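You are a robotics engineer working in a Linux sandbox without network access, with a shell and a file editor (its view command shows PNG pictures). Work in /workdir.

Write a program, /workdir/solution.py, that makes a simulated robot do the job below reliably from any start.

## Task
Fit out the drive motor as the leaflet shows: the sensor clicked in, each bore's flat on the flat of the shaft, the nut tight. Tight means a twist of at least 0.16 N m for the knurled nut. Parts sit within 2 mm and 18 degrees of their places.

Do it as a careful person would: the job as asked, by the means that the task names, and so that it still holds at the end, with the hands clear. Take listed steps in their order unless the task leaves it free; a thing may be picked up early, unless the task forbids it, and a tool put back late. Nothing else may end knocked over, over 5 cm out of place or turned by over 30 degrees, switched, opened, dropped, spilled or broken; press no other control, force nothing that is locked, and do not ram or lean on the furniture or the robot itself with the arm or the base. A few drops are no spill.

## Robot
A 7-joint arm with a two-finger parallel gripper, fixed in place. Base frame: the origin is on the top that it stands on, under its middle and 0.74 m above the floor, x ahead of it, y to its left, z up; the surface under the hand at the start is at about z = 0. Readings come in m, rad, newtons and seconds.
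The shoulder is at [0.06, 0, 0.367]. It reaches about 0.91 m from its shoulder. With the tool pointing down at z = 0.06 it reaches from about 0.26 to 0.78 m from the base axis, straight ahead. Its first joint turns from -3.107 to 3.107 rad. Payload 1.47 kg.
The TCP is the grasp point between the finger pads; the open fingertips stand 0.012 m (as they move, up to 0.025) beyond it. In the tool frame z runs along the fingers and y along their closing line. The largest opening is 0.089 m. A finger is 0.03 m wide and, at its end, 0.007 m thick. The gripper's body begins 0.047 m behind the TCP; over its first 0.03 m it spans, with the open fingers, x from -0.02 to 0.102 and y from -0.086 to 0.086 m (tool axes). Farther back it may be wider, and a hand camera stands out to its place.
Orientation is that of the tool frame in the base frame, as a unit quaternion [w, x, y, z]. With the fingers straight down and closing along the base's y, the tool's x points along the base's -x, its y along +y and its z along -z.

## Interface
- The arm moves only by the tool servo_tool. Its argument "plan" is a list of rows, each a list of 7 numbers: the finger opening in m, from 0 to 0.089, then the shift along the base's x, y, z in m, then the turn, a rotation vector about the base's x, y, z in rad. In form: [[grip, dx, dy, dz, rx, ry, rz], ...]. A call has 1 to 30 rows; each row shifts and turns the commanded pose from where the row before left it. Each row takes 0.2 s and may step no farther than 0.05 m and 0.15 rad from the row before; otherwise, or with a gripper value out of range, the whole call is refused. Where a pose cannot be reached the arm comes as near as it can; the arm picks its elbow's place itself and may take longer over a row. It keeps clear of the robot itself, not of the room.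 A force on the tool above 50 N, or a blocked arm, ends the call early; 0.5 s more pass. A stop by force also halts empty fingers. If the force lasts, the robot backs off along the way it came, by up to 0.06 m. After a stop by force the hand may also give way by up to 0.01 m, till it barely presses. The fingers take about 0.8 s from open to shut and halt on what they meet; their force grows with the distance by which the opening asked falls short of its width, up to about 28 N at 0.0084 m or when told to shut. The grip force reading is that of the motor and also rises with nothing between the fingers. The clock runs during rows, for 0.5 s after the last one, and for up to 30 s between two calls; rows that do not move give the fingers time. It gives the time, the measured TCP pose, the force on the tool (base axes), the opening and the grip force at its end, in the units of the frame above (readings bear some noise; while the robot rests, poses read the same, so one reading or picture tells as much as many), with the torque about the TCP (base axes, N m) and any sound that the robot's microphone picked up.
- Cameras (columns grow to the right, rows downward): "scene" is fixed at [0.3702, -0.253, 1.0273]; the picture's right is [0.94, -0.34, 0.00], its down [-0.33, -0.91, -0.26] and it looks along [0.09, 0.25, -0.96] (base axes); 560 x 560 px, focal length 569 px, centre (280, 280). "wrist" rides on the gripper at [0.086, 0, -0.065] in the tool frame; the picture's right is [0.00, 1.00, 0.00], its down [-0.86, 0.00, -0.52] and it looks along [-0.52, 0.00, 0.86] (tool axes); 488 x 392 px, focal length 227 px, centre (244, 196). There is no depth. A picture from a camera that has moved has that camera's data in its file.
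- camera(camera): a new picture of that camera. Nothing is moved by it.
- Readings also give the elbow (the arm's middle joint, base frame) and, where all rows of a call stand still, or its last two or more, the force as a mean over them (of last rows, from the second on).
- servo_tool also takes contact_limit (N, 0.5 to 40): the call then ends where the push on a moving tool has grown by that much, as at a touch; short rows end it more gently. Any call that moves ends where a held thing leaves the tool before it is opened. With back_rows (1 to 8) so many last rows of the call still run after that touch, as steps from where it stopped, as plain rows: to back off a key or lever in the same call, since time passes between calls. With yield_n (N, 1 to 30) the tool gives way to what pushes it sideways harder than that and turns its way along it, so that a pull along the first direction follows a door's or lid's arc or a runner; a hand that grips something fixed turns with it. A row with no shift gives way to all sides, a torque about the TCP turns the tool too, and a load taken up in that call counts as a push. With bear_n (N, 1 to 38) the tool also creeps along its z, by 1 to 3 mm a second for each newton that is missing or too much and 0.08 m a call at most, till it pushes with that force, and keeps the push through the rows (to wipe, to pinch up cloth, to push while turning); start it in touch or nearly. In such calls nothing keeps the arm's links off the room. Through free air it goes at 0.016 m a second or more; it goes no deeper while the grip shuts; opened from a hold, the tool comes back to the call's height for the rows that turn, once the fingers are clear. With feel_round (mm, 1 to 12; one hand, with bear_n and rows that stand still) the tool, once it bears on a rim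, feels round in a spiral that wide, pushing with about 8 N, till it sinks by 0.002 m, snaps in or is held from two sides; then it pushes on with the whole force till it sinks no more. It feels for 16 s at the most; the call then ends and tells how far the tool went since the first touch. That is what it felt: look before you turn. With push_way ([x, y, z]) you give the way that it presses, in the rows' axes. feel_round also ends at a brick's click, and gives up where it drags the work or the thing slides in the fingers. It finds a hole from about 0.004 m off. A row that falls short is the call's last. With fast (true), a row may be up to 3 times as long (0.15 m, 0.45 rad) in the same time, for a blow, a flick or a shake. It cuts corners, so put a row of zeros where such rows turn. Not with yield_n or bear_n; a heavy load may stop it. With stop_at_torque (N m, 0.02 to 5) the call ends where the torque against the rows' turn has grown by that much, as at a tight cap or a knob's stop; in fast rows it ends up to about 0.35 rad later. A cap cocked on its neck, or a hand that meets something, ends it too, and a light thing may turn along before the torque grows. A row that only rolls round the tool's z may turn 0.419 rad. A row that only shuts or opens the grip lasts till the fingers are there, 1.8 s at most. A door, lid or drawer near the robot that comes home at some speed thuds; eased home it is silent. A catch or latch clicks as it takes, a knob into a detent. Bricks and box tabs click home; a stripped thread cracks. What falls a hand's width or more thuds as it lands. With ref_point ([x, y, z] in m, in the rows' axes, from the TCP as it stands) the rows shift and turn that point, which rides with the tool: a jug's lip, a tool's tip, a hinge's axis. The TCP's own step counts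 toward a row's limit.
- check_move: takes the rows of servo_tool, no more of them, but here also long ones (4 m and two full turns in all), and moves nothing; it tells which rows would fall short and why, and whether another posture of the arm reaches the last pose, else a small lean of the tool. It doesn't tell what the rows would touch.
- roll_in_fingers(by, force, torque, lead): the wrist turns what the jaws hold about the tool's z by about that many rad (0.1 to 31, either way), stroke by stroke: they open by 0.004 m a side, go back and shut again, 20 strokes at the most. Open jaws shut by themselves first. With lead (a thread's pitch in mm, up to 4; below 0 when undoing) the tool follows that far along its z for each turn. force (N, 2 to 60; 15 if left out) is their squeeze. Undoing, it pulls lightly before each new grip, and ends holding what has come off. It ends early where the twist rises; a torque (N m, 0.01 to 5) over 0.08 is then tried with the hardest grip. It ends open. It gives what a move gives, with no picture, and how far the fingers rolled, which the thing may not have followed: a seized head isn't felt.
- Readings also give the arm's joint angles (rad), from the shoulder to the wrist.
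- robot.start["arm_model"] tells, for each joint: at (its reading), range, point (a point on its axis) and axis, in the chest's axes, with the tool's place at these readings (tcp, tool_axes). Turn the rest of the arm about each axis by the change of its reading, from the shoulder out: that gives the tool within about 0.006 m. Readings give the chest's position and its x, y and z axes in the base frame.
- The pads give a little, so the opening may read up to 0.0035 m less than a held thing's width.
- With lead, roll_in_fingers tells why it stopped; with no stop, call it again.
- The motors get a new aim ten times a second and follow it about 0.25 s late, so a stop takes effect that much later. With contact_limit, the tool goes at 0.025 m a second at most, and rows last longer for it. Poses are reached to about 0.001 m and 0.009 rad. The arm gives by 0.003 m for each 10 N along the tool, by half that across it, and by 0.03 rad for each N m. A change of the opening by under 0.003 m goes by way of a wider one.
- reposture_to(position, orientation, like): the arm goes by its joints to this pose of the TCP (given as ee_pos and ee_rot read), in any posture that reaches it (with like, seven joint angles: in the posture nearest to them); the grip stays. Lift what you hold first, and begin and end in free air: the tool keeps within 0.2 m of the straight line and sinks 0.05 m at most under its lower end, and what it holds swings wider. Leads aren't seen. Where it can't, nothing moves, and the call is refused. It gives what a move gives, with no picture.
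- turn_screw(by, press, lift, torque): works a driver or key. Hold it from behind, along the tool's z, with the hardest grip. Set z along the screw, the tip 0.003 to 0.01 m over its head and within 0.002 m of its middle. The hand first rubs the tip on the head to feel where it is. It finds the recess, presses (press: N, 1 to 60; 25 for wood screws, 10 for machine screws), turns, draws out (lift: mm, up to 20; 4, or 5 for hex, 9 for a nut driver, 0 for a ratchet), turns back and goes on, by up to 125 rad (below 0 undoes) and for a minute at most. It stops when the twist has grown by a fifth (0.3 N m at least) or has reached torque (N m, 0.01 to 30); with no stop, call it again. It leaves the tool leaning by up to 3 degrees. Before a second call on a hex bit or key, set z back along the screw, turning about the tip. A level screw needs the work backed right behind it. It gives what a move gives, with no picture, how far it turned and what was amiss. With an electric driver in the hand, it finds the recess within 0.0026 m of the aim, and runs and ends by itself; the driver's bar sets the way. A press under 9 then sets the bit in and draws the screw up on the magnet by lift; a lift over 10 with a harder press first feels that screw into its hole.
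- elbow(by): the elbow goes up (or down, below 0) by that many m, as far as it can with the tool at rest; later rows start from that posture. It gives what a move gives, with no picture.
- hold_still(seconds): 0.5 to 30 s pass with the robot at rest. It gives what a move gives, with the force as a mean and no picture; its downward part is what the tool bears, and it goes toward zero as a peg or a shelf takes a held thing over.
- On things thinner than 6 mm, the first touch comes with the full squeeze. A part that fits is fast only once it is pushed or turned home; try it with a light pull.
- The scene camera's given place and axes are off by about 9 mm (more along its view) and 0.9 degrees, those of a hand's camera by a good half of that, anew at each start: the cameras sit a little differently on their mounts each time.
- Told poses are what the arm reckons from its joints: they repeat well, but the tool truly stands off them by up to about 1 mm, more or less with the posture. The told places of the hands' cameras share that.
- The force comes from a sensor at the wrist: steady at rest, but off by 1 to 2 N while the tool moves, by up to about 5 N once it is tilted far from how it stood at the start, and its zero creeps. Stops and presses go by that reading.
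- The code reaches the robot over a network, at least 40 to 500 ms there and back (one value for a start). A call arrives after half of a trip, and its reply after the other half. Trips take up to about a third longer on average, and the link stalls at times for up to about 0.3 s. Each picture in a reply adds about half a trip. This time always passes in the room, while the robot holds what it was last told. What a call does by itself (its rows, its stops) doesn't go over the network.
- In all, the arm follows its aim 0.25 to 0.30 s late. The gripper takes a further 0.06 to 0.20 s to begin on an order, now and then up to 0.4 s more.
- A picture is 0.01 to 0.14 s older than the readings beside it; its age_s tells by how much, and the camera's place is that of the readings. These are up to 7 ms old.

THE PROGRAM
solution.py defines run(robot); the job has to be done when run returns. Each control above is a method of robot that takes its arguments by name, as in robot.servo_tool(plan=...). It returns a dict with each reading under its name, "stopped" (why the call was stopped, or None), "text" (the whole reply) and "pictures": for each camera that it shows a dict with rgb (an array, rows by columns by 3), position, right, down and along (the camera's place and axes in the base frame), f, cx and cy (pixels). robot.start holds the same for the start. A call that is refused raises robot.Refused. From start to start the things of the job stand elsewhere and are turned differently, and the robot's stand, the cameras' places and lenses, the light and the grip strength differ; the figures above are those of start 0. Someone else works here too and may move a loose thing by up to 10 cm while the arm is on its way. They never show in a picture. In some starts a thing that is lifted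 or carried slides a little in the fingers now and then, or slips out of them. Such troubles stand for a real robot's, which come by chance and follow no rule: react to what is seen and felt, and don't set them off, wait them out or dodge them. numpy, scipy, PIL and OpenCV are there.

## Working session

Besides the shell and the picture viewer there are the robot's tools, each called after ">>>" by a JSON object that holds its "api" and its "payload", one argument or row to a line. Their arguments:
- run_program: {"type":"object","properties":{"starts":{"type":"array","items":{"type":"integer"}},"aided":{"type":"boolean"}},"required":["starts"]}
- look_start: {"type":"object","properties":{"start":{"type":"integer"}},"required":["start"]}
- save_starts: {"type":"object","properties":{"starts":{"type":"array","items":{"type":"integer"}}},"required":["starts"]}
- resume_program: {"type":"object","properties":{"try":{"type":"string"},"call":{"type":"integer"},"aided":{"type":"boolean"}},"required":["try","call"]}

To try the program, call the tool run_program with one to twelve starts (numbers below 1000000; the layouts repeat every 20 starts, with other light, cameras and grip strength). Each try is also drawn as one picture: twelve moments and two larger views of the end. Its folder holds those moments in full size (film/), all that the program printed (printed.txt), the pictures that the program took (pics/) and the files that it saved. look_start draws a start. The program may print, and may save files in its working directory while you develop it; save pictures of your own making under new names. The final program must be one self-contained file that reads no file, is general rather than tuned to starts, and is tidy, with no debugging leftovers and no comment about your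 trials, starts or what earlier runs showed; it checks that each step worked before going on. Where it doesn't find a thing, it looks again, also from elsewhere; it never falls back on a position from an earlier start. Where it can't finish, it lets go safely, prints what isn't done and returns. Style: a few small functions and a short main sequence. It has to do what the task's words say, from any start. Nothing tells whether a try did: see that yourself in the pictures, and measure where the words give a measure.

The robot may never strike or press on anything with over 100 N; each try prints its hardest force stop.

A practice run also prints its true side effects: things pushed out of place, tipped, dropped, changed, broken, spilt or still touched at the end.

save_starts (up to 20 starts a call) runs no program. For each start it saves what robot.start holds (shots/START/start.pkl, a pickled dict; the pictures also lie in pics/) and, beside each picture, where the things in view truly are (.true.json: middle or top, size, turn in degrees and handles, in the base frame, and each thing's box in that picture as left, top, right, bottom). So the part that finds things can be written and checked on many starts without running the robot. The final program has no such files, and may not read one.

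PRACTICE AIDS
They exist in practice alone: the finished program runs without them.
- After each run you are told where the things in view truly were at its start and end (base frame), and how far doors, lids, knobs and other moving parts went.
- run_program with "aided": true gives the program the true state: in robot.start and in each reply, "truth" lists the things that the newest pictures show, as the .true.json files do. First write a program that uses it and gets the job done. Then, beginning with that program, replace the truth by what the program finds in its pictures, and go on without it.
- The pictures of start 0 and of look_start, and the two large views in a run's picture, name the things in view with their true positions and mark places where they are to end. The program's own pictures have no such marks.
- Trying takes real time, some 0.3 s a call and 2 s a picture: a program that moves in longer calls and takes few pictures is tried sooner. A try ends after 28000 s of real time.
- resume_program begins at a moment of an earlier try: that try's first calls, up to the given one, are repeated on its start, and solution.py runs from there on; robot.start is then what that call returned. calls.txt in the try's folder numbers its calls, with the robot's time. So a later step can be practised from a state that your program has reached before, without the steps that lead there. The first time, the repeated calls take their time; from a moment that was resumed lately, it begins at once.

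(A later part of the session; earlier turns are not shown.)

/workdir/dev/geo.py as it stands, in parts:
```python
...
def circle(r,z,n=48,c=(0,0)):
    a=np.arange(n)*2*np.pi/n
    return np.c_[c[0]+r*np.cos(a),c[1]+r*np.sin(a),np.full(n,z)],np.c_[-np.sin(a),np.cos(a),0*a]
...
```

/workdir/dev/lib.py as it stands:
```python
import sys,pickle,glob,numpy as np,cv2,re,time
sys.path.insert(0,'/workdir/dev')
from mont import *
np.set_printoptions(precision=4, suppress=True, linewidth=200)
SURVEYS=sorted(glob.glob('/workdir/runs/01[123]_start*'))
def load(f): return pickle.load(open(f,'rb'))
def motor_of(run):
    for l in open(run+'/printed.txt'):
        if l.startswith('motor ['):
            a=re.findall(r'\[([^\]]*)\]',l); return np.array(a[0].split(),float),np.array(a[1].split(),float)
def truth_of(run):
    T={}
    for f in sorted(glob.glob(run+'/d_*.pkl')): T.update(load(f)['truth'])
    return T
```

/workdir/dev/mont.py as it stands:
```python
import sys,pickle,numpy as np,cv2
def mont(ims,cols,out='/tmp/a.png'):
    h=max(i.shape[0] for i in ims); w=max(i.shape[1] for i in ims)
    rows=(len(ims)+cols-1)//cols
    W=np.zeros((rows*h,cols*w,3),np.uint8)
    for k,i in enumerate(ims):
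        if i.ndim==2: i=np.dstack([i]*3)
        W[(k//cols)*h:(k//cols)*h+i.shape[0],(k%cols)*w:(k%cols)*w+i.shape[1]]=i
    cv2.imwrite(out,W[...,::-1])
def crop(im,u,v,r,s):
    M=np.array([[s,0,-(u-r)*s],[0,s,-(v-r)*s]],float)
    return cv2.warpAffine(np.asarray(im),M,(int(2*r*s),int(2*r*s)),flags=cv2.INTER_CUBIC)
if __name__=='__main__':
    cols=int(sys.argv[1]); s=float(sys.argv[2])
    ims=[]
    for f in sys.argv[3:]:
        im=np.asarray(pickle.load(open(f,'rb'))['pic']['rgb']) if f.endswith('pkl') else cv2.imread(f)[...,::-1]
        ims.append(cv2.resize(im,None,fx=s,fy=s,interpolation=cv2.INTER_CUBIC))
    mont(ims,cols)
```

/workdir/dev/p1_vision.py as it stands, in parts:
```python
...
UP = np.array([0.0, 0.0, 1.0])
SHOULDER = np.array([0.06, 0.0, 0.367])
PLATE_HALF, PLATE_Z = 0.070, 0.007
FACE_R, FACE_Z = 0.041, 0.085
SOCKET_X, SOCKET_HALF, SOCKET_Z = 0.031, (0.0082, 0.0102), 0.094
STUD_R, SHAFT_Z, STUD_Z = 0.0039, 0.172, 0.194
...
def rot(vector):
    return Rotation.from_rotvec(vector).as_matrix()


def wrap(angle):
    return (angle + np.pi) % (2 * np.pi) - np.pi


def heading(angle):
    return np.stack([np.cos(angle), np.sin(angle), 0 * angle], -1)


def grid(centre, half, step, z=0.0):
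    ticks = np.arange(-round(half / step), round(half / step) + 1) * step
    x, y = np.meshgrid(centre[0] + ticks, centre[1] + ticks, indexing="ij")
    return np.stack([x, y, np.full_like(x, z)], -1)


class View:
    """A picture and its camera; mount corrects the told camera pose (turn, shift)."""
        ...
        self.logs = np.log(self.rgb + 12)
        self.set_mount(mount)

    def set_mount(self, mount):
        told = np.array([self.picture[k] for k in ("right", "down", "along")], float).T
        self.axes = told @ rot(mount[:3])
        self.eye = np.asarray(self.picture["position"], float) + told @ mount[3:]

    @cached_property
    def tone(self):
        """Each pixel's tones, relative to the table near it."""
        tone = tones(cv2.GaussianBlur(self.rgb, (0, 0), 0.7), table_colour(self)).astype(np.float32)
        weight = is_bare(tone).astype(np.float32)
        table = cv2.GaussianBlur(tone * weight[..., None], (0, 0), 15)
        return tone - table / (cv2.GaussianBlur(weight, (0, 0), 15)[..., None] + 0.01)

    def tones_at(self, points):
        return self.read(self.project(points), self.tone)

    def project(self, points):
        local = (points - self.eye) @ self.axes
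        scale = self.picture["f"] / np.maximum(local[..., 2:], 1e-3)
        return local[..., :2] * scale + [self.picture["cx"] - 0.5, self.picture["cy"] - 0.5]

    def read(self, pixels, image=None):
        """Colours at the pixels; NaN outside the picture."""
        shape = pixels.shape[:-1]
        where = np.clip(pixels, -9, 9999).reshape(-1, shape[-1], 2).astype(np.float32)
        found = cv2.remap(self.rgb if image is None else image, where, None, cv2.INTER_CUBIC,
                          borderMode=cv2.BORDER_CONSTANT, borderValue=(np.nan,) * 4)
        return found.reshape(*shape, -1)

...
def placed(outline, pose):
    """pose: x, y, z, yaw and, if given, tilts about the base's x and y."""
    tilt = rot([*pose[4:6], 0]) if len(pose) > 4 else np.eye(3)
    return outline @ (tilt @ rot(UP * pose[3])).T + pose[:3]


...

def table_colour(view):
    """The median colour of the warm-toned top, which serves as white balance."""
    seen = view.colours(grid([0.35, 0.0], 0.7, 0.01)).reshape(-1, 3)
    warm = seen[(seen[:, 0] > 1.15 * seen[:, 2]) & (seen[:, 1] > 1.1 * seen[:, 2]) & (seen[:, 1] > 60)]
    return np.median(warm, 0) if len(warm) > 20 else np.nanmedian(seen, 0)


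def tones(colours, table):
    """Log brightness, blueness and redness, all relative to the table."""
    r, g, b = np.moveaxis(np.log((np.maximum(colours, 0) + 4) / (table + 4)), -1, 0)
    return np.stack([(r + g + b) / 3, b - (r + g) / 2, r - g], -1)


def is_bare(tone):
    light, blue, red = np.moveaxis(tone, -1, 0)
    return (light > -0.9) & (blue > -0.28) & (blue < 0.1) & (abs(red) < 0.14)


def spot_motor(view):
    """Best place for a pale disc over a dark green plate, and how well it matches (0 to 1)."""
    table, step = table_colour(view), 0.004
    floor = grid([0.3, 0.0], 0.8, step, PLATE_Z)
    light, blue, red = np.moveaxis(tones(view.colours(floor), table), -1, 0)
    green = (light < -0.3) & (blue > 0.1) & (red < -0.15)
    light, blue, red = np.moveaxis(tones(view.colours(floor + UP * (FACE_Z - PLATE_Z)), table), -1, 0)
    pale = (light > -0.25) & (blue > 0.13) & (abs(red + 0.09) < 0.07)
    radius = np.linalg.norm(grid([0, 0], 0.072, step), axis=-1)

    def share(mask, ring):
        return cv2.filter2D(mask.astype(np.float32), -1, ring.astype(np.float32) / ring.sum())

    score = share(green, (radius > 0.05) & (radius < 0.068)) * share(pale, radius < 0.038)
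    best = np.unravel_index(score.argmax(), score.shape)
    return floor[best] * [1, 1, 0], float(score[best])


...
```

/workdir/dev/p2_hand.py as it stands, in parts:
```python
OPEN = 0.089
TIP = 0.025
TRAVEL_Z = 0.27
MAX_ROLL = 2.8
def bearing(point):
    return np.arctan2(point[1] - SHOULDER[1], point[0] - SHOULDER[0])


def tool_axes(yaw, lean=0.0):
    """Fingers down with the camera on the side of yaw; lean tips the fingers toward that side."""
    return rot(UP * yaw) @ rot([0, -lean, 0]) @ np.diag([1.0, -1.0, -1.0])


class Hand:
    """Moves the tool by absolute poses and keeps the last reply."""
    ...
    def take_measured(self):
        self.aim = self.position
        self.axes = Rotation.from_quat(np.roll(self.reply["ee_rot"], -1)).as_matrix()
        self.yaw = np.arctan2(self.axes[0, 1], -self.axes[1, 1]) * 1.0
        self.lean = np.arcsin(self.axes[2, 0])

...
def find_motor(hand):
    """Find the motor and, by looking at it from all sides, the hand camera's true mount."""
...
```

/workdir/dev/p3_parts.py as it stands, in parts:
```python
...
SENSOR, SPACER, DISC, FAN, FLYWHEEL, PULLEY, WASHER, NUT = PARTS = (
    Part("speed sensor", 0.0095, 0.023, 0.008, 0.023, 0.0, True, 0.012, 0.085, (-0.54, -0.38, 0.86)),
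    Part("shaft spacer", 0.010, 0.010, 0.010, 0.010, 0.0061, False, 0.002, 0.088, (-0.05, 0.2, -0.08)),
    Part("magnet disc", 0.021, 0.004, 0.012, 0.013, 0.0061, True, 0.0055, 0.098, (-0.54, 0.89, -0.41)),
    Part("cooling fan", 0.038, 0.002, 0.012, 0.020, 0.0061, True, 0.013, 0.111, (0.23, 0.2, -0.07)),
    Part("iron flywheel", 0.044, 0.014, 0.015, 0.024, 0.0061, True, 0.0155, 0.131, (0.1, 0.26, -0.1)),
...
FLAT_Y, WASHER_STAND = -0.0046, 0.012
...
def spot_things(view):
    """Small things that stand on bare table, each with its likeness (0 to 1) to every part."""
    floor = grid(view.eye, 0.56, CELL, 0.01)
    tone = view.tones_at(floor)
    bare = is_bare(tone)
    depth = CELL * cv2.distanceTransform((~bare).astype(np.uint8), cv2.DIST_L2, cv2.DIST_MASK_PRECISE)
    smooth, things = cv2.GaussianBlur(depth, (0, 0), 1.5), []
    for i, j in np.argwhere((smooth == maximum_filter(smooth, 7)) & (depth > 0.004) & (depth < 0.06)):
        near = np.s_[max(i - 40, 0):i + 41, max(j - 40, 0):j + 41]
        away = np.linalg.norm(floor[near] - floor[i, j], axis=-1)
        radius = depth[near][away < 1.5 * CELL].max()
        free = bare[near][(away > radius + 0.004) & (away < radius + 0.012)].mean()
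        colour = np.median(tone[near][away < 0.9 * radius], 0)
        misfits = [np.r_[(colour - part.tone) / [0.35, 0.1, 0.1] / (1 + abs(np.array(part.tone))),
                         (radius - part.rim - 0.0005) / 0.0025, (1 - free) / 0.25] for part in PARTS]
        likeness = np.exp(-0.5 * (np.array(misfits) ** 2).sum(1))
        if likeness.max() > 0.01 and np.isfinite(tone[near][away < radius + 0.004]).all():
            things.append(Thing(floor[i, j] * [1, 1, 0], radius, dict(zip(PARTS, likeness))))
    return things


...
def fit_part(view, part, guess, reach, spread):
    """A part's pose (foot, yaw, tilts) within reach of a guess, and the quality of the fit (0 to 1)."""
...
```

View /tmp/a.png

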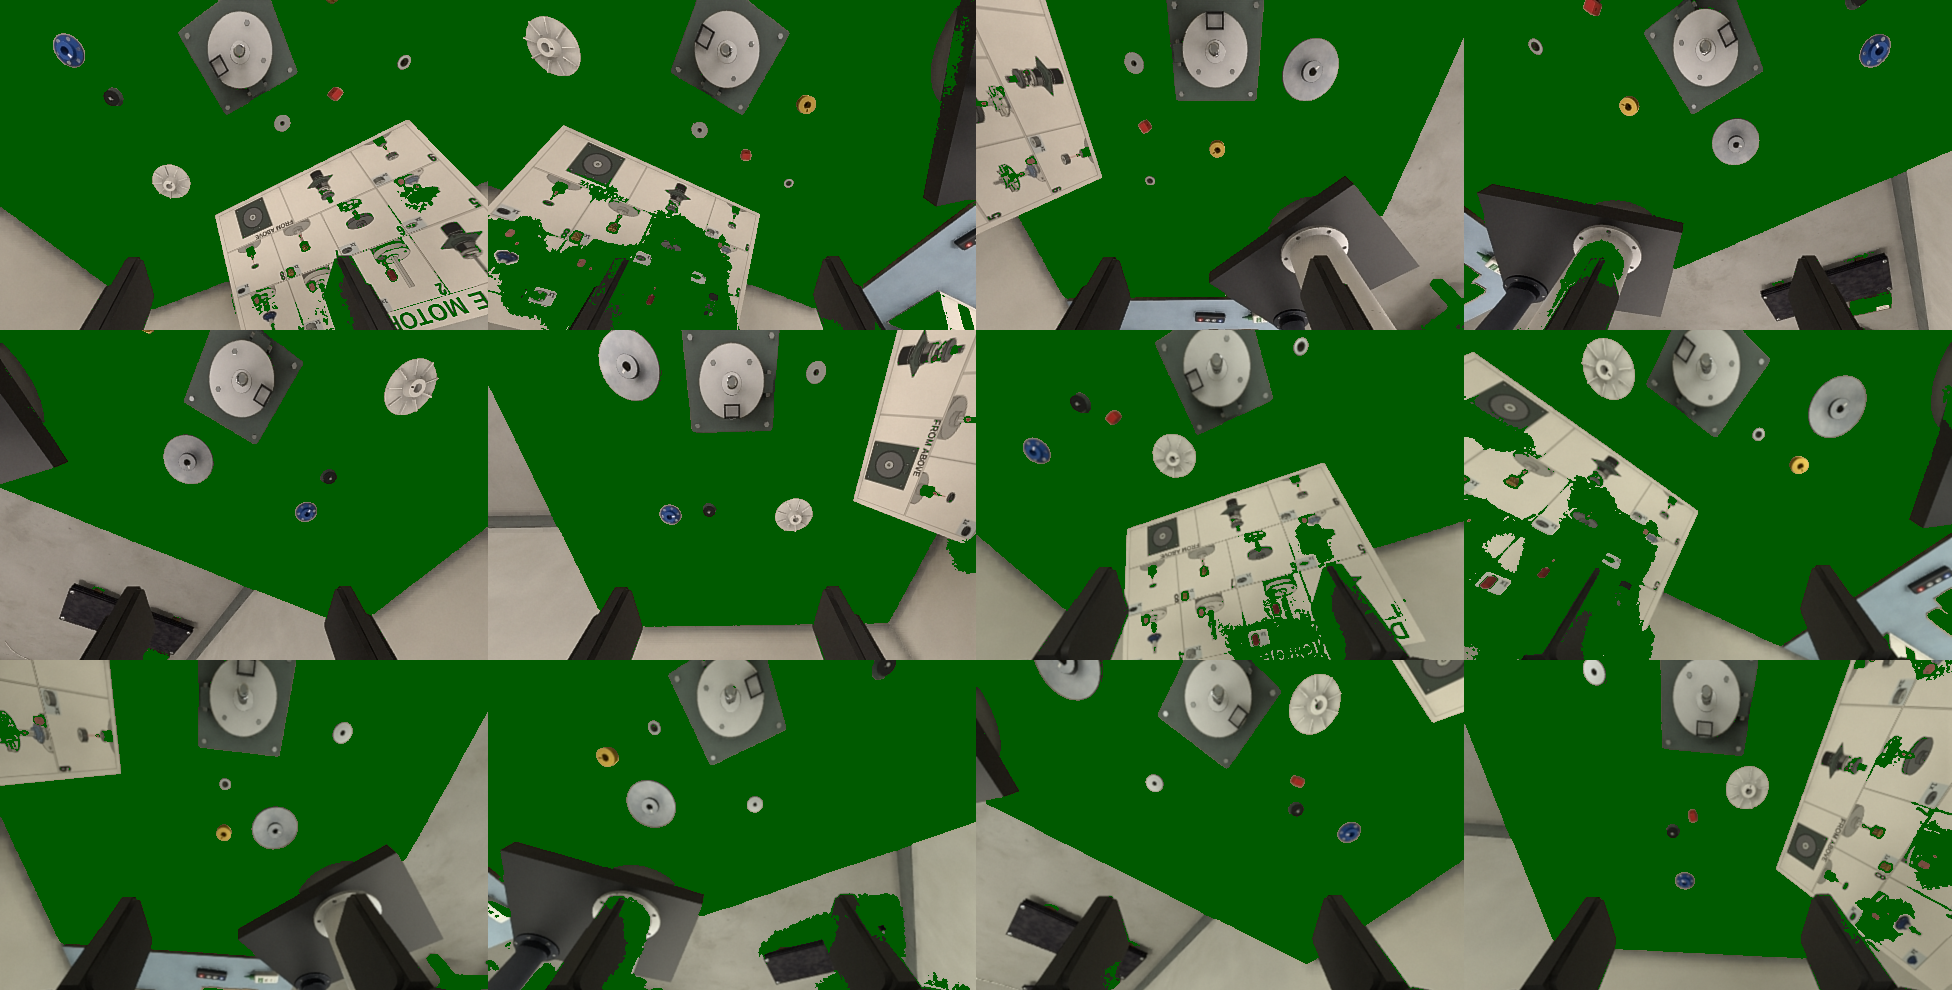

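```bash
cd /workdir; python3 - <<'E'
s=open('dev/p1_vision.py').read()
a=s.index('    @cached_property'); b=s.index('    def project')
s=s[:a]+'''    @cached_property
    def tone(self):
        """Each pixel's tones relative to the table near it, and as a fourth number whether it is table."""
        tone = tones(cv2.GaussianBlur(self.rgb, (0, 0), 0.7), table_colour(self)).astype(np.float32)
        weight = bare_table(tone, 0.06)
        table = cv2.GaussianBlur(tone * weight[..., None], (0, 0), 15)
        tone -= table / (cv2.GaussianBlur(weight, (0, 0), 15)[..., None] + 0.01)
        return np.dstack([tone, bare_table(tone, 0.085)])

    def bare(self, points):
        return self.read(self.project(points), self.tone)[..., 3] > 0.5

'''+s[b:]
a=s.index('def table_colour'); b=s.index('def tones(')
s=s[:a]+'''def table_colour(view):
    """The colour of the tan top, which serves as white balance."""
    seen = cv2.blur(view.rgb, (5, 5))[::4, ::4].reshape(-1, 3) + 1
    red, green, blue = seen.T
    warm = (red > 1.15 * blue) & (green > 1.1 * blue) & (green > 60)
    paleness = blue / (red + green)
    return np.median(seen[warm & (paleness <= np.median(paleness[warm]))] if warm.any() else seen, 0)


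'''+s[b:]
a=s.index('def is_bare'); b=s.index('def spot_motor(')
s=s[:a]+'''def bare_table(tone, most_blue):
    """1 on large patches of the table's tone, else 0."""
    light, blue, red = np.moveaxis(tone, -1, 0)
    alike = (light > -0.9) & (blue > -0.28) & (blue < most_blue) & (abs(red) < 0.14)
    _, labels, stats, _ = cv2.connectedComponentsWithStats(alike.astype(np.uint8), connectivity=4)
    return (alike & (stats[labels, cv2.CC_STAT_AREA] > 2000)).astype(np.float32)


'''+s[b:]
open('dev/p1_vision.py','w').write(s)
s=open('dev/p3_parts.py').read()
s=s.replace('''    tone = view.tones_at(floor)
    bare = is_bare(tone)
''','''    tone, bare = view.read(view.project(floor), view.tone)[..., :3], view.bare(floor)
''')
open('dev/p3_parts.py','w').write(s)
E
cat > /tmp/g.py <<'E'
exec(open('dev/lib.py').read())
for f in ('p1_vision','p2_hand','p3_parts'): exec(open(f'dev/{f}.py').read())
ims=[]
for run in SURVEYS:
    m,mount=motor_of(run); T=truth_of(run); things=[]; V=[]
    for f in sorted(glob.glob(run+'/d_*wrist_survey*')):
        d=load(f); V.append(View(d['pic'],d['mount'])); things+=spot_things(V[-1])
    out=[]
    for p in PARTS:
        sc=[sum(o.likeness[p] for o in things if np.linalg.norm(o.place-t.place)<0.015) for t in things]
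        e=[np.linalg.norm(t.place[:2]-T[p.name]['centre'][:2]) for t in things]
        out.append('%.1f/%.1f'%(max([s for s,x in zip(sc,e) if x<0.02],default=0),max([s for s,x in zip(sc,e) if x>0.02])))
    junk=[t for t in things if min(np.linalg.norm(t.place[:2]-T[p.name]['centre'][:2]) for p in PARTS)>0.02]
    sm=[round(spot_motor(View(load(f)['pic']))[1],2) for f in sorted(glob.glob(run+'/d_00[123]*'))]
    print(run[-7:],*out,len(junk),sm)
    floor=grid(m,0.6,0.003); bare=np.any([v.bare(floor) for v in V],0)
    im=np.dstack([bare*200]*3).astype(np.uint8)
    for t in junk: cv2.circle(im,tuple(((t.place[1::-1]-m[1::-1])/0.003+200).astype(int)),4,(255,0,0),-1)
    ims.append(im)
mont(ims,5)
E
python3 /tmp/g.py
```

```text
_start0 3.3/0.0 2.9/0.6 2.8/0.0 3.9/0.1 2.7/0.2 2.6/0.0 2.9/0.7 2.4/0.3 0 [0.77, 0.6, 0.47]
_start1 3.7/0.0 2.8/0.5 2.2/0.0 3.0/0.1 2.8/0.1 1.9/0.0 2.9/0.7 2.3/0.6 0 [0.69, 0.61, 0.54]
_start2 2.6/0.0 2.6/0.1 2.8/0.0 2.8/0.1 2.9/0.3 2.4/0.0 2.8/0.5 2.2/0.1 0 [0.63, 0.76, 0.57]
_start3 2.6/0.0 0.9/0.1 2.4/0.0 3.0/0.2 2.8/0.1 3.7/0.0 2.8/0.2 2.8/0.7 0 [0.74, 0.33, 0.56]
start24 2.1/0.0 2.6/0.3 2.8/0.0 3.0/0.0 2.0/0.2 2.5/0.0 2.9/0.6 3.9/0.1 0 [0.6, 0.6, 0.53]
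start25 3.1/0.0 2.9/0.2 2.0/0.0 2.8/0.0 2.5/0.2 2.5/0.0 3.8/0.6 3.8/0.4 0 [0.82, 0.6, 0.53]
start26 3.5/0.0 3.9/0.4 3.2/0.0 2.9/0.1 2.7/0.2 2.3/0.0 2.8/0.5 2.8/0.3 1 [0.64, 0.43, 0.57]
start27 3.6/0.0 3.6/0.7 2.5/0.0 2.9/0.1 2.6/0.1 2.8/0.0 2.9/0.7 2.3/0.2 0 [0.61, 0.56, 0.51]
start28 1.3/0.0 2.8/0.0 2.3/0.0 2.9/0.1 1.5/0.1 2.7/0.0 2.8/0.6 2.1/0.3 0 [0.53, 0.57, 0.53]
start29 1.3/0.0 1.7/0.2 3.6/0.0 2.8/0.1 2.4/0.2 1.3/0.0 3.8/0.3 2.8/0.6 0 [0.66, 0.7, 0.49]
start30 3.7/0.0 3.9/0.1 2.9/0.0 3.0/0.1 2.5/0.1 3.4/0.0 2.9/0.6 2.9/0.4 0 [0.7, 0.59, 0.59]
start31 3.0/0.0 2.7/0.6 2.7/0.0 2.9/0.1 2.8/0.1 2.9/0.0 2.9/0.6 2.6/0.1 0 [0.61, 0.62, 0.57]
start32 3.1/0.0 3.8/0.9 2.4/0.0 3.0/0.1 1.5/0.1 2.8/0.0 2.9/1.2 2.6/0.4 0 [0.63, 0.57, 0.47]
start33 2.2/0.0 2.3/0.2 2.3/0.0 2.9/0.2 2.9/0.1 2.2/0.0 2.8/0.6 2.6/0.1 0 [0.79, 0.6, 0.52]
start34 2.9/0.0 2.5/0.7 2.5/0.0 2.8/0.2 2.2/0.1 1.8/0.0 2.9/0.6 3.5/0.3 0 [0.69, 0.32, 0.64]
start35 2.7/0.0 3.9/1.0 3.4/0.0 3.9/0.2 2.9/0.2 2.8/0.0 2.8/1.0 3.2/0.3 0 [0.62, 0.68, 0.5]
start36 2.4/0.0 2.6/0.1 2.9/0.0 3.0/0.1 3.8/0.1 2.6/0.0 3.7/0.4 1.6/0.5 0 [0.43, 0.6, 0.61]
start37 2.1/0.0 2.8/0.3 2.7/0.0 3.0/0.2 3.1/0.2 2.1/0.0 2.9/0.4 3.7/0.2 10 [0.61, 0.6, 0.56]
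start38 2.1/0.0 3.1/0.0 3.4/0.0 3.8/0.0 2.4/0.3 2.7/0.0 2.9/0.6 2.2/0.1 0 [0.77, 0.58, 0.55]
start39 2.7/0.0 3.6/0.3 2.2/0.0 3.8/0.1 2.3/0.2 2.7/0.0 2.9/0.5 3.0/0.3 0 [0.47, 0.6, 0.58]
```

View /tmp/a.png

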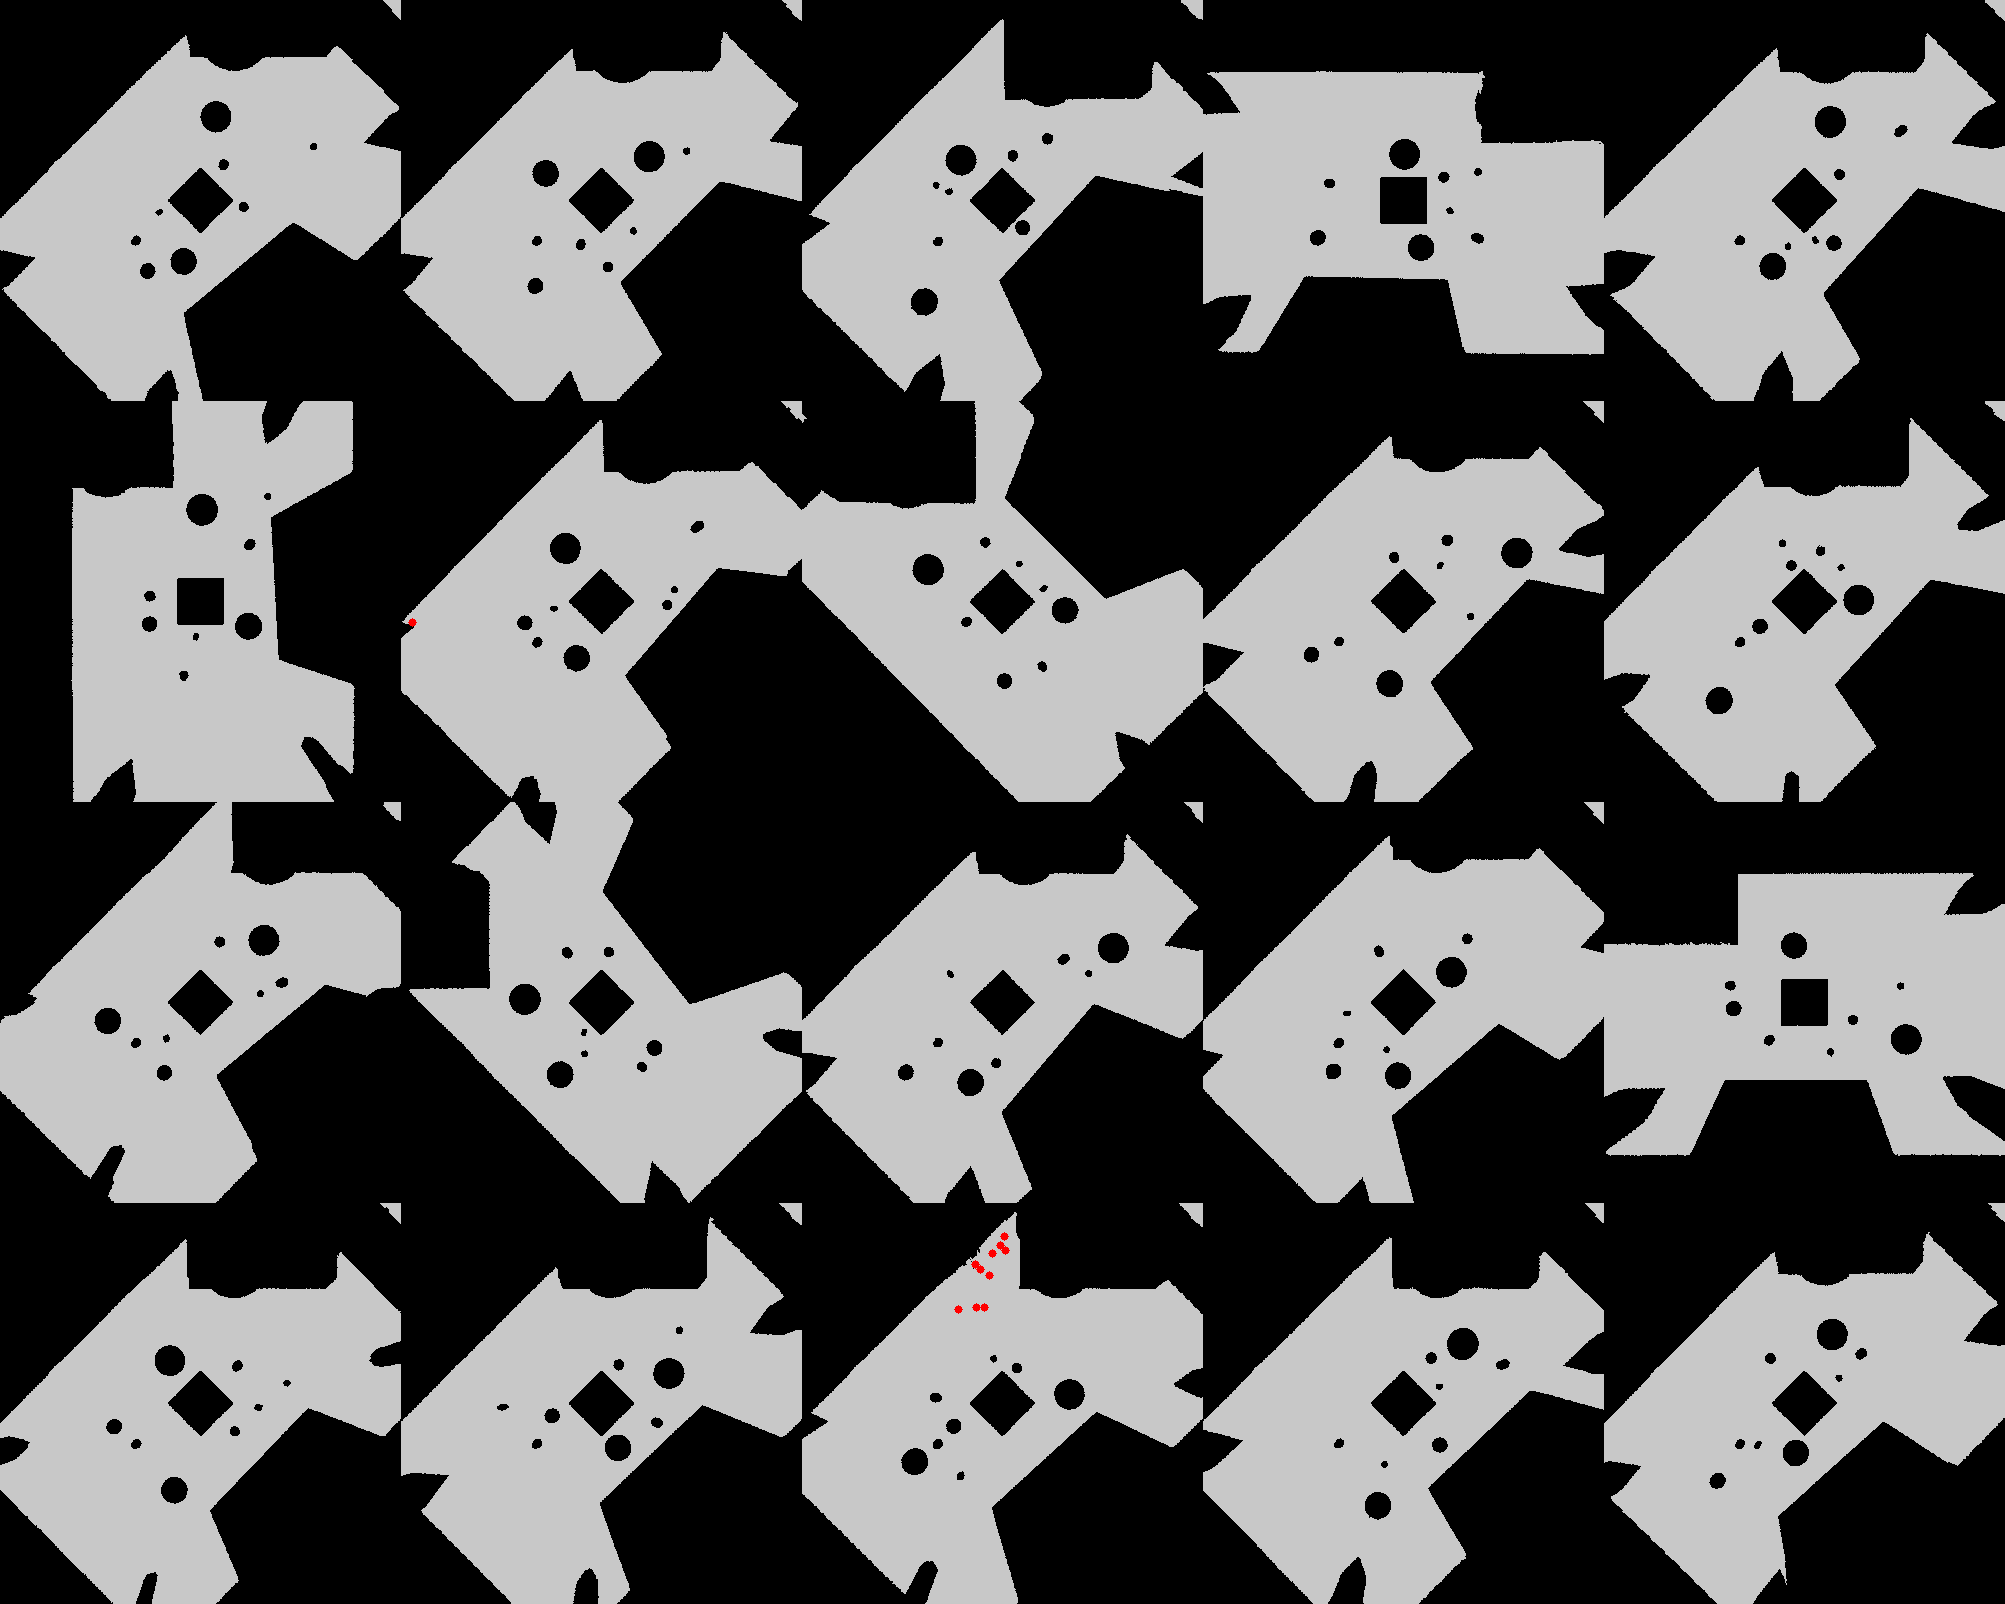

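```bash
cd /workdir; cat > dev/p4_room.py <<'E'


STAND_MIDDLE, STAND_HALF, STAND_Z = (0.0, 0.043, 0.0, 0.0), (0.137, 0.174), 0.102
REACH = 0.215, 0.70
SLOPE = 1.4


def disc_gap(points, place, radius, top):
    return np.maximum(np.linalg.norm(points[..., :2] - place[:2], axis=-1) - radius, points[..., 2] - top)


def box_gap(points, pose, half, top):
    local = (points - pose[:3]) @ rot(UP * pose[3])
    return np.maximum((abs(local[..., :2]) - half).max(-1), points[..., 2] - top)


def distance_to(mask, step):
    return step * cv2.distanceTransform((~mask).astype(np.uint8), cv2.DIST_L2, cv2.DIST_MASK_PRECISE)


class Room:
    """What stands round the motor: small things as discs, bulky ones such as the leaflet as slopes."""

    def __init__(self, motor):
        self.motor, self.things, self.depth = motor, [], None
        self.floor = grid(motor, 0.7, 0.005)
        self.stack = [(0.066, 0.05), (0.043, 0.11), (0.007, STUD_Z)]

    def survey(self, hand):
        """Look outward all round from above the motor."""
        hand.rise()
        hand.go(opening=OPEN)
        views = []
        for roll in np.linspace(-2.6, 2.6, 6) * (1 if hand.reply["joint angles"][6] > 0 else -1):
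            yaw = bearing(self.motor) + roll
            hand.go(self.motor[:3] + UP * 0.36 - 0.1 * heading(yaw), yaw, 0.0, rest=1)
            views.append(hand.look())
        self.things = [thing for view in views for thing in spot_things(view)]
        depth = distance_to(np.any([view.bare(self.floor) for view in views], 0), 0.005)
        self.depth = np.where(depth > 0.05, depth, 0.05 - distance_to(depth > 0.05, 0.005))

    def update(self, view):
        seen = [thing for thing in spot_things(view) if np.linalg.norm(thing.place[:2] - view.eye[:2]) < 0.22]
        self.things = [old for old in self.things if not view.bare(old.place[None] + UP * 0.005)[0]]
        for thing in seen:
            self.forget(thing.place)
        self.things += seen

    def forget(self, place):
        self.things = [thing for thing in self.things if np.linalg.norm(thing.place[:2] - place[:2]) > 0.015]

    def guess(self, part):
        """Where the thing most like this part was seen, or None."""
        alike = [thing for thing in self.things if thing.likeness[part] >= max(thing.likeness.values())]
        best = max(alike, key=lambda thing: thing.likeness[part], default=None)
        return None if best is None else best.place

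    def gap(self, points, target):
        """How far each point is from everything but the thing at target."""
        cells = np.clip(np.round((points - self.floor[0, 0]) / 0.005).astype(int), 0, len(self.floor) - 1)
        depth = self.depth[cells[..., 0], cells[..., 1]]
        gaps = [np.maximum(-depth, (points[..., 2] - SLOPE * depth) / np.hypot(1, SLOPE)),
                box_gap(points, STAND_MIDDLE, STAND_HALF, STAND_Z), box_gap(points, self.motor, PLATE_HALF, 0.011)]
        gaps += [disc_gap(points, self.motor, radius, top) for radius, top in self.stack]
        gaps += [disc_gap(points, thing.place, thing.radius, 0.024) for thing in self.things
                 if np.linalg.norm(thing.place[:2] - target[:2]) > 0.018]
        return np.min(gaps, 0)

    def free_place(self, near):
        """An open spot in easy reach."""
        reach = np.linalg.norm(self.floor[..., :2] - SHOULDER[:2], axis=-1)
        room = np.minimum(self.gap(self.floor, near), 0.07) + np.minimum(self.gap(self.floor + UP * 0.07, near), 0.12)
        score = room - 0.1 * np.linalg.norm(self.floor - near[:3], axis=-1) - (abs(reach - 0.46) > 0.17)
        return self.floor[np.unravel_index(score.argmax(), score.shape)]


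def hand_points(opening):
    """Points on the hand's outside in the tool frame: fingers, links, body, the box on it and the camera."""
    half = opening / 2
    boxes = [((-0.015, 0.015), (half, half + 0.009), (0.0, TIP)), ((-0.015, 0.015), (half, half + 0.016), (-0.02, 0.005)),
             ((-0.018, 0.018), (half, half + 0.043), (-0.07, -0.02)), ((-0.038, 0.038), (0, 0.056), (-0.2, -0.07)),
             ((-0.058, -0.03), (0, 0.028), (-0.11, -0.07)), ((0.02, 0.106), (0, 0.018), (-0.1, -0.047))]
    points = np.vstack([np.stack(np.meshgrid(np.linspace(*x, 6), np.linspace(*y, 4), z), -1).reshape(-1, 3)
                        for x, y, z in boxes])
    return np.vstack([points, points * [1, -1, 1]])


Grasp = namedtuple("Grasp", "position yaw lean width direct")


def plan_grasp(room, part, pose, near_yaw):
    """The clearest way to take a part; direct tells that it can go onto the motor in that grip."""
    options = []
    for lean in (0.0, 0.1, -0.1, 0.2, -0.2, 0.3, -0.3):
        for turn in np.arange(4) * np.pi / 2 if part is SENSOR else near_yaw - pose[3] + np.arange(48) * np.pi / 24:
            across = part is SENSOR and abs(np.sin(turn)) > 0.5
            yaw, width = pose[3] + turn, 0.012 if across else 2 * part.hub
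            axes = tool_axes(yaw, lean)
            position = pose[:3] + UP * (part.tip + 0.015 * abs(lean)) - TIP * axes[:, 2]
            reach = np.linalg.norm((position - 0.27 * axes[:, 2] - SHOULDER)[:2])
            roll = abs(wrap(bearing(position) - yaw))
            if not REACH[0] < reach < REACH[1] or roll > MAX_ROLL:
                continue
            roll_there = abs(wrap(bearing(room.motor) - room.motor[3] - turn)) if part.keyed and part.bore else 0
            direct = lean == 0 and not across and roll_there < MAX_ROLL
            gap = room.gap(position + hand_points(width + 0.014) @ axes.T, pose).min()
            cost = (-min(gap, 0.015) + (gap < 0.002) + 0.03 * (not direct) + 0.02 * abs(lean)
                    + 0.002 * max(roll, roll_there, 1.5) + 0.002 * min(abs(wrap(yaw - near_yaw)), 0.5))
            options.append((cost, Grasp(position, yaw, lean, width, direct), gap))
    log('   plan', part.name, *[(round(o[0],4), o[1], round(o[2],4)) for o in sorted(options, key=lambda o: o[0])[:1]])
    return min(options, key=lambda option: option[0])[1] if options else None
E
cat > dev/p5_job.py <<'E'


ON_TABLE = np.array([0.003, 0.003, 1e-5, 1e-4, 1e-4, 1e-4])
HOVER = 0.05
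LOWEST_OVER_STUD = 0.149


def travel(hand, position, yaw, lean, **options):
    """Go up, across at a height that clears the motor, and down to a pose."""
    def above(point):
        reach = np.linalg.norm(point[:2] - SHOULDER[:2])
        return np.r_[SHOULDER[:2] + (point[:2] - SHOULDER[:2]) * min(1, 0.66 / reach), max(TRAVEL_Z, point[2])]

    return (hand.go(above(hand.aim)) and hand.go(above(position), yaw, lean) and hand.go(position, **options))


def locate(hand, room, part):
    """Come to hover over a part; gives its pose and the grasp, or None."""
    place = room.guess(part)
    if place is None:
        return None
    pose, yaw = np.r_[place, bearing(place), 0, 0], bearing(place)
    pose[2] = WASHER_STAND * (part is WASHER)
    seen = False
    for _ in range(5):
        grasp = plan_grasp(room, part, pose, yaw) if seen or part is not SENSOR else plan_grasp(room, NUT, pose, yaw)
        if grasp is None:
            return None
        hover, yaw = grasp.position - HOVER * tool_axes(grasp.yaw, grasp.lean)[:, 2], grasp.yaw
        if seen and np.linalg.norm(hover - hand.aim) < 0.012 and abs(wrap(yaw - hand.yaw)) < 0.15:
            return pose, grasp
        hand.opening = grasp.width + 0.014
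        if not travel(hand, hover, yaw, grasp.lean, rest=2):
            log('   travel failed', hand.reply['text'])
            return None
        view = hand.look()
        room.update(view)
        place = room.guess(part)
        if place is None:
            log('   not seen')
            return None
        spread = ON_TABLE + [0, 0, 0, 0.2 * (part is SENSOR), 0, 0]
        pose, quality = fit_part(view, part, np.r_[place[:2], pose[2:]], 0.008, spread)
        compare(hand, part, pose, quality)
        seen = quality > 0.35
    return None


def holds(hand, width):
    return abs(hand.reply["grip_width"] - width) < 0.003


def pick(hand, room, part):
    """Grip a part where it lies; gives its pose and the grasp, or None."""
    found = locate(hand, room, part)
    if found is None:
        return None
    pose, grasp = found
    back = HOVER * tool_axes(grasp.yaw, grasp.lean)[:, 2]
    hand.go(grasp.position - 0.6 * back, grasp.yaw, grasp.lean, grasp.width + 0.014)
    if hand.go(grasp.position, step=0.005, contact_limit=5) and hand.go(opening=0.0, rest=2) and holds(hand, grasp.width):
        say(hand, 'gripped')
        room.forget(pose)
        pose, quality = fit_part(hand.look(), part, pose, 0.003, ON_TABLE)
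        compare(hand, part, pose, quality)
        return pose, grasp
    say(hand, 'no grip')
    hand.go(opening=grasp.width + 0.014, rest=2)
    hand.go(hand.aim - back)
    return None


def carry(hand, pose, goal):
    """Bring the held part from its pose to a goal (foot, yaw); gives the hand's place over the foot."""
    turn = goal[3] - pose[3]
    offset = rot(UP * turn) @ (hand.position - pose[:3])
    if hand.go(hand.aim + UP * 0.03, step=0.015) and travel(hand, goal[:3] + offset, hand.yaw + turn, hand.lean, rest=2):
        return offset
    say(hand, 'carry failed')
    return None


def set_aside(hand, room, part, pose, grasp):
    """Put the held part down where it can be taken with an upright hand."""
    place = room.free_place(pose)
    turn = wrap(bearing(place) - bearing(pose))
    log('   aside', place)
    offset = carry(hand, pose, np.r_[place + UP * 0.03, pose[3] + turn])
    if offset is not None:
        hand.go(place + offset - UP * 0.001, step=0.004, contact_limit=4)
        say(hand, 'set down')
    hand.go(opening=grasp.width + 0.014, rest=2)
    hand.go(hand.aim + UP * HOVER, rest=1)
    room.update(hand.look())


def fit_on(hand, room, part, pose, grasp):
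    motor = room.motor
    if part is SENSOR:
        goal = np.r_[placed(np.array([SOCKET_X, 0, SOCKET_Z + 0.004]), motor), motor[3] + pose[3] - hand.yaw]
    else:
        goal = np.r_[motor[:2], STUD_Z + 0.005, motor[3] if part.keyed else bearing(motor) + pose[3] - hand.yaw]
    offset = carry(hand, pose, goal)
    if offset is None or not holds(hand, grasp.width):
        return False
    say(hand, 'over')
    now, quality = fit_part(hand.look(), part, np.r_[hand.position - offset, goal[3], 0, 0], 0.006, ON_TABLE)
    compare(hand, part, now, quality)
    log('   off goal', (now[:3] - goal[:3]) * 1000, np.degrees(wrap(now[3] - goal[3])))
    hand.go(hand.aim + np.r_[goal[:2] - now[:2], 0], hand.yaw + wrap(goal[3] - now[3]), rest=1)
    low = max(part.seat + offset[2], LOWEST_OVER_STUD * (part is not SENSOR))
    hand.go([*hand.aim[:2], low - 0.002 * (low > LOWEST_OVER_STUD or part is SENSOR)], step=0.004, contact_limit=6)
    say(hand, 'down %.4f' % low)
    slack = 0.009 if part is NUT else 0.0035 if part is WASHER else 0.0015
    if hand.position[2] > low + slack and "snap" not in hand.reply["text"]:
        hand.go(rest=2, bear_n=8, feel_round=4)
        say(hand, 'felt')
        hand.take_measured()
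    hand.look()
    if part is NUT:
        for _ in range(6):
            hand.reply = hand.robot.roll_in_fingers(by=20, lead=1.25, torque=0.25)
            say(hand, 'rolled')
            if hand.reply["stopped"]:
                break
        hand.take_measured()
    hand.go(opening=grasp.width + 0.012, rest=3)
    hand.go(np.r_[hand.aim[:2], 0.235 if part is not SENSOR else 0.17], rest=1)
    view = hand.look()
    compare(hand, part, np.r_[goal[:2], part.seat, goal[3]], 0)
    room.stack.append((part.rim, part.seat + part.height))
    return True


def mount_part(hand, room, part):
    for attempt in range(5):
        hand.part = part.name
        log(part.name, attempt)
        held = pick(hand, room, part)
        if held and not held[1].direct:
            set_aside(hand, room, part, *held)
        elif held and fit_on(hand, room, part, *held):
            return True
        else:
            room.survey(hand)
    return False


def run(robot):
    hand = Hand(robot)
    motor = find_motor(hand)
    room = Room(motor)
    room.survey(hand)
    for part in PARTS:
        if not mount_part(hand, room, part):
            print("Not done:", part.name)
            break
    hand.rise(0.33)
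E
cat > dev/dbg.py <<'E'


import pickle, sys
np.set_printoptions(precision=4, suppress=True, linewidth=200)
def log(*a): print(*a)
_N=[0]
def _look(self, camera="wrist"):
    r=self.robot.camera(camera=camera); picture=r["pictures"][camera]; _N[0]+=1
    self.truth={t['name']:t for t in r.get('truth',[])}
    tag=sys._getframe(1).f_code.co_name.strip('<>')
    pickle.dump(dict(pic=picture,mount=self.mount,truth=self.truth,tag=tag,read={k:v for k,v in self.reply.items() if k not in('pictures','text','truth')},aim=self.aim,yaw=self.yaw,lean=self.lean,part=getattr(self,'part',None)),open(f'd_{_N[0]:03d}_{camera}_{tag}.pkl','wb'))
    return View(picture, self.mount if camera == "wrist" else np.zeros(6))
Hand.look=_look
def compare(hand, part, pose, quality):
    t=hand.truth.get(part.name)
    if t:
        c=np.array([*t['centre'][:2],t['foot_top_z'][0]]); R=rot(UP*hand.yaw)
        log(f'   #{_N[0]} seen-true(hand axes)',((pose[:3]-c)@R*1000).round(1),'yaw',round(float(np.degrees(wrap(pose[3]-np.radians(t['yaw'])))),1),'q',round(quality,2),'true in hand',((c-hand.position)@R*1000).round(1),round(float(np.degrees(wrap(np.radians(t['yaw'])-hand.yaw))),1),'tilt',t['tilt'])
    else: log(f'   #{_N[0]} seen',pose,'q',round(quality,2))
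def say(hand, tag):
    r=hand.reply
    extra=[l[:200] for l in r['text'].split('\n') if not l.startswith(('clock','ee_','contact_f','ft_','grip_w','finger_f','joint','elbow','chest','mean force'))]
    log(f"   {tag}: t={r['clock']} p={r['ee_pos']} F={r['contact_force']} w={r['grip_width']} q={np.round(r['joint angles'],1).tolist()}",*extra)
E
cat > dev/build.sh <<'E'
cd /workdir; cat dev/p1_vision.py dev/p3_parts.py dev/p2_hand.py dev/p4_room.py dev/p5_job.py dev/dbg.py > solution.py; python3 -m pyflakes solution.py 2>/dev/null; python3 -c "import ast;ast.parse(open('solution.py').read())"; wc -l solution.py
E
sh dev/build.sh
cat > /tmp/g.py <<'E'
exec(open('dev/lib.py').read()); exec(open('solution.py').read())
class H:
    def __init__(s,V): s.V=iter(V); s.reply={'joint angles':[0]*7}
    def rise(s): pass
    def go(s,*a,**k): pass
    def look(s): return next(s.V)
L=[]
def log(*a): L.append(a)
for run_ in SURVEYS:
    m,mount=motor_of(run_); T=truth_of(run_)
    V=[View(load(f)['pic'],load(f)['mount']) for f in sorted(glob.glob(run_+'/d_*wrist_survey*'))]
    room=Room(m); room.survey(H(V)); out=[]; t0=time.time()
    for p in PARTS:
        t=T[p.name]; g=room.guess(p); assert np.linalg.norm(g[:2]-t['centre'][:2])<0.012,(p.name,g,t)
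        pose=np.r_[t['centre'][:2],t['foot_top_z'][0],np.radians(t['yaw']),0,0]
        gr=plan_grasp(room,p,pose,bearing(pose)); gap=L[-1][2][2]
        out.append('%3d%s'%(gap*1000,'' if gr.direct else '*(%.1f,%s)'%(gr.lean,(room.free_place(pose)-pose[:3])[:2].round(2))))
        room.forget(pose); room.stack.append((p.rim,p.seat+p.height))
    print(run_[-7:],*out,round(time.time()-t0,1))
E
python3 /tmp/g.py
```

```text
731 solution.py
_start0   7 135  26  47  54*(-0.1,[ 0.04 -0.12])  15  94  16 1.4
_start1  25  23  71*(0.1,[-0.16 -0.13])  53  51  25  94  32 1.4
_start2  10  37   2*(-0.1,[ 0.13 -0.15])  98*(0.1,[-0.05  0.11])  36  17  94  46*(-0.3,[-0.   -0.25]) 1.5
_start3  24  16*(-0.2,[0.16 0.13])  84  19  19  88  94  15 1.5
start24   6  15  37  49  44*(-0.2,[ 0.06 -0.18])  51  94  16 1.6
start25   2  24  26  30  13  23  94  16 1.7
start26  13  15  17  46  49  42  94  13 1.6
start27   7  15  61  51  69  16  94  15 1.5
start28  24  19  46*(0.1,[-0.12 -0.03])  68  60  18  94  65 1.4
start29  29  19*(-0.1,[ 0.02 -0.11])  22  98*(0.1,[-0.05  0.13])  46  26*(-0.1,[0.05 0.12])  94   8 1.7
start30  33  18  44  49  46  38  94  24 1.4
start31   7*(-0.2,[ 0.06 -0.21])  16  15  98   8  42  94  16 1.6
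start32  46  23  59*(0.1,[-0.12 -0.03])  43  68  79  94  50 1.5
start33  35  16  26*(0.1,[-0.16 -0.1 ])  46  36  15  94 110 1.5
start34  38  52  16  42  76*(0.2,[-0.17 -0.07])  37  26  36 1.4
start35  33  42  54  88  19  26  94  21 1.7
start36  60  14  27  19  64  15  94  14 1.7
start37  41  17  26  34  48  38  94   4 2.4
start38   3  50  27 110  36*(-0.1,[0.01 0.25])  55  94  16 1.5
start39  16  15  71*(0.1,[-0.13 -0.06])  28  36*(-0.1,[-0.    0.21])  44  94  31 1.5
```

```bash
cd /workdir; python3 - <<'E'
s=open('dev/p4_room.py').read()
s=s.replace("self.stack = [(0.066, 0.05), (0.043, 0.11), (0.007, STUD_Z)]","self.stack = [(motor, 0.066, 0.05), (motor, FACE_R, FACE_Z), (motor, 0.006, STUD_Z)]")
s=s.replace("[disc_gap(points, self.motor, radius, top) for radius, top in self.stack]","[disc_gap(points, *disc) for disc in self.stack]")
open('dev/p4_room.py','w').write(s)
s=open('dev/p5_job.py').read()
s=s.replace("room.stack.append((part.rim,","room.stack.append((goal, part.rim,")
open('dev/p5_job.py','w').write(s)
E
sh dev/build.sh
```

```text
731 solution.py
```

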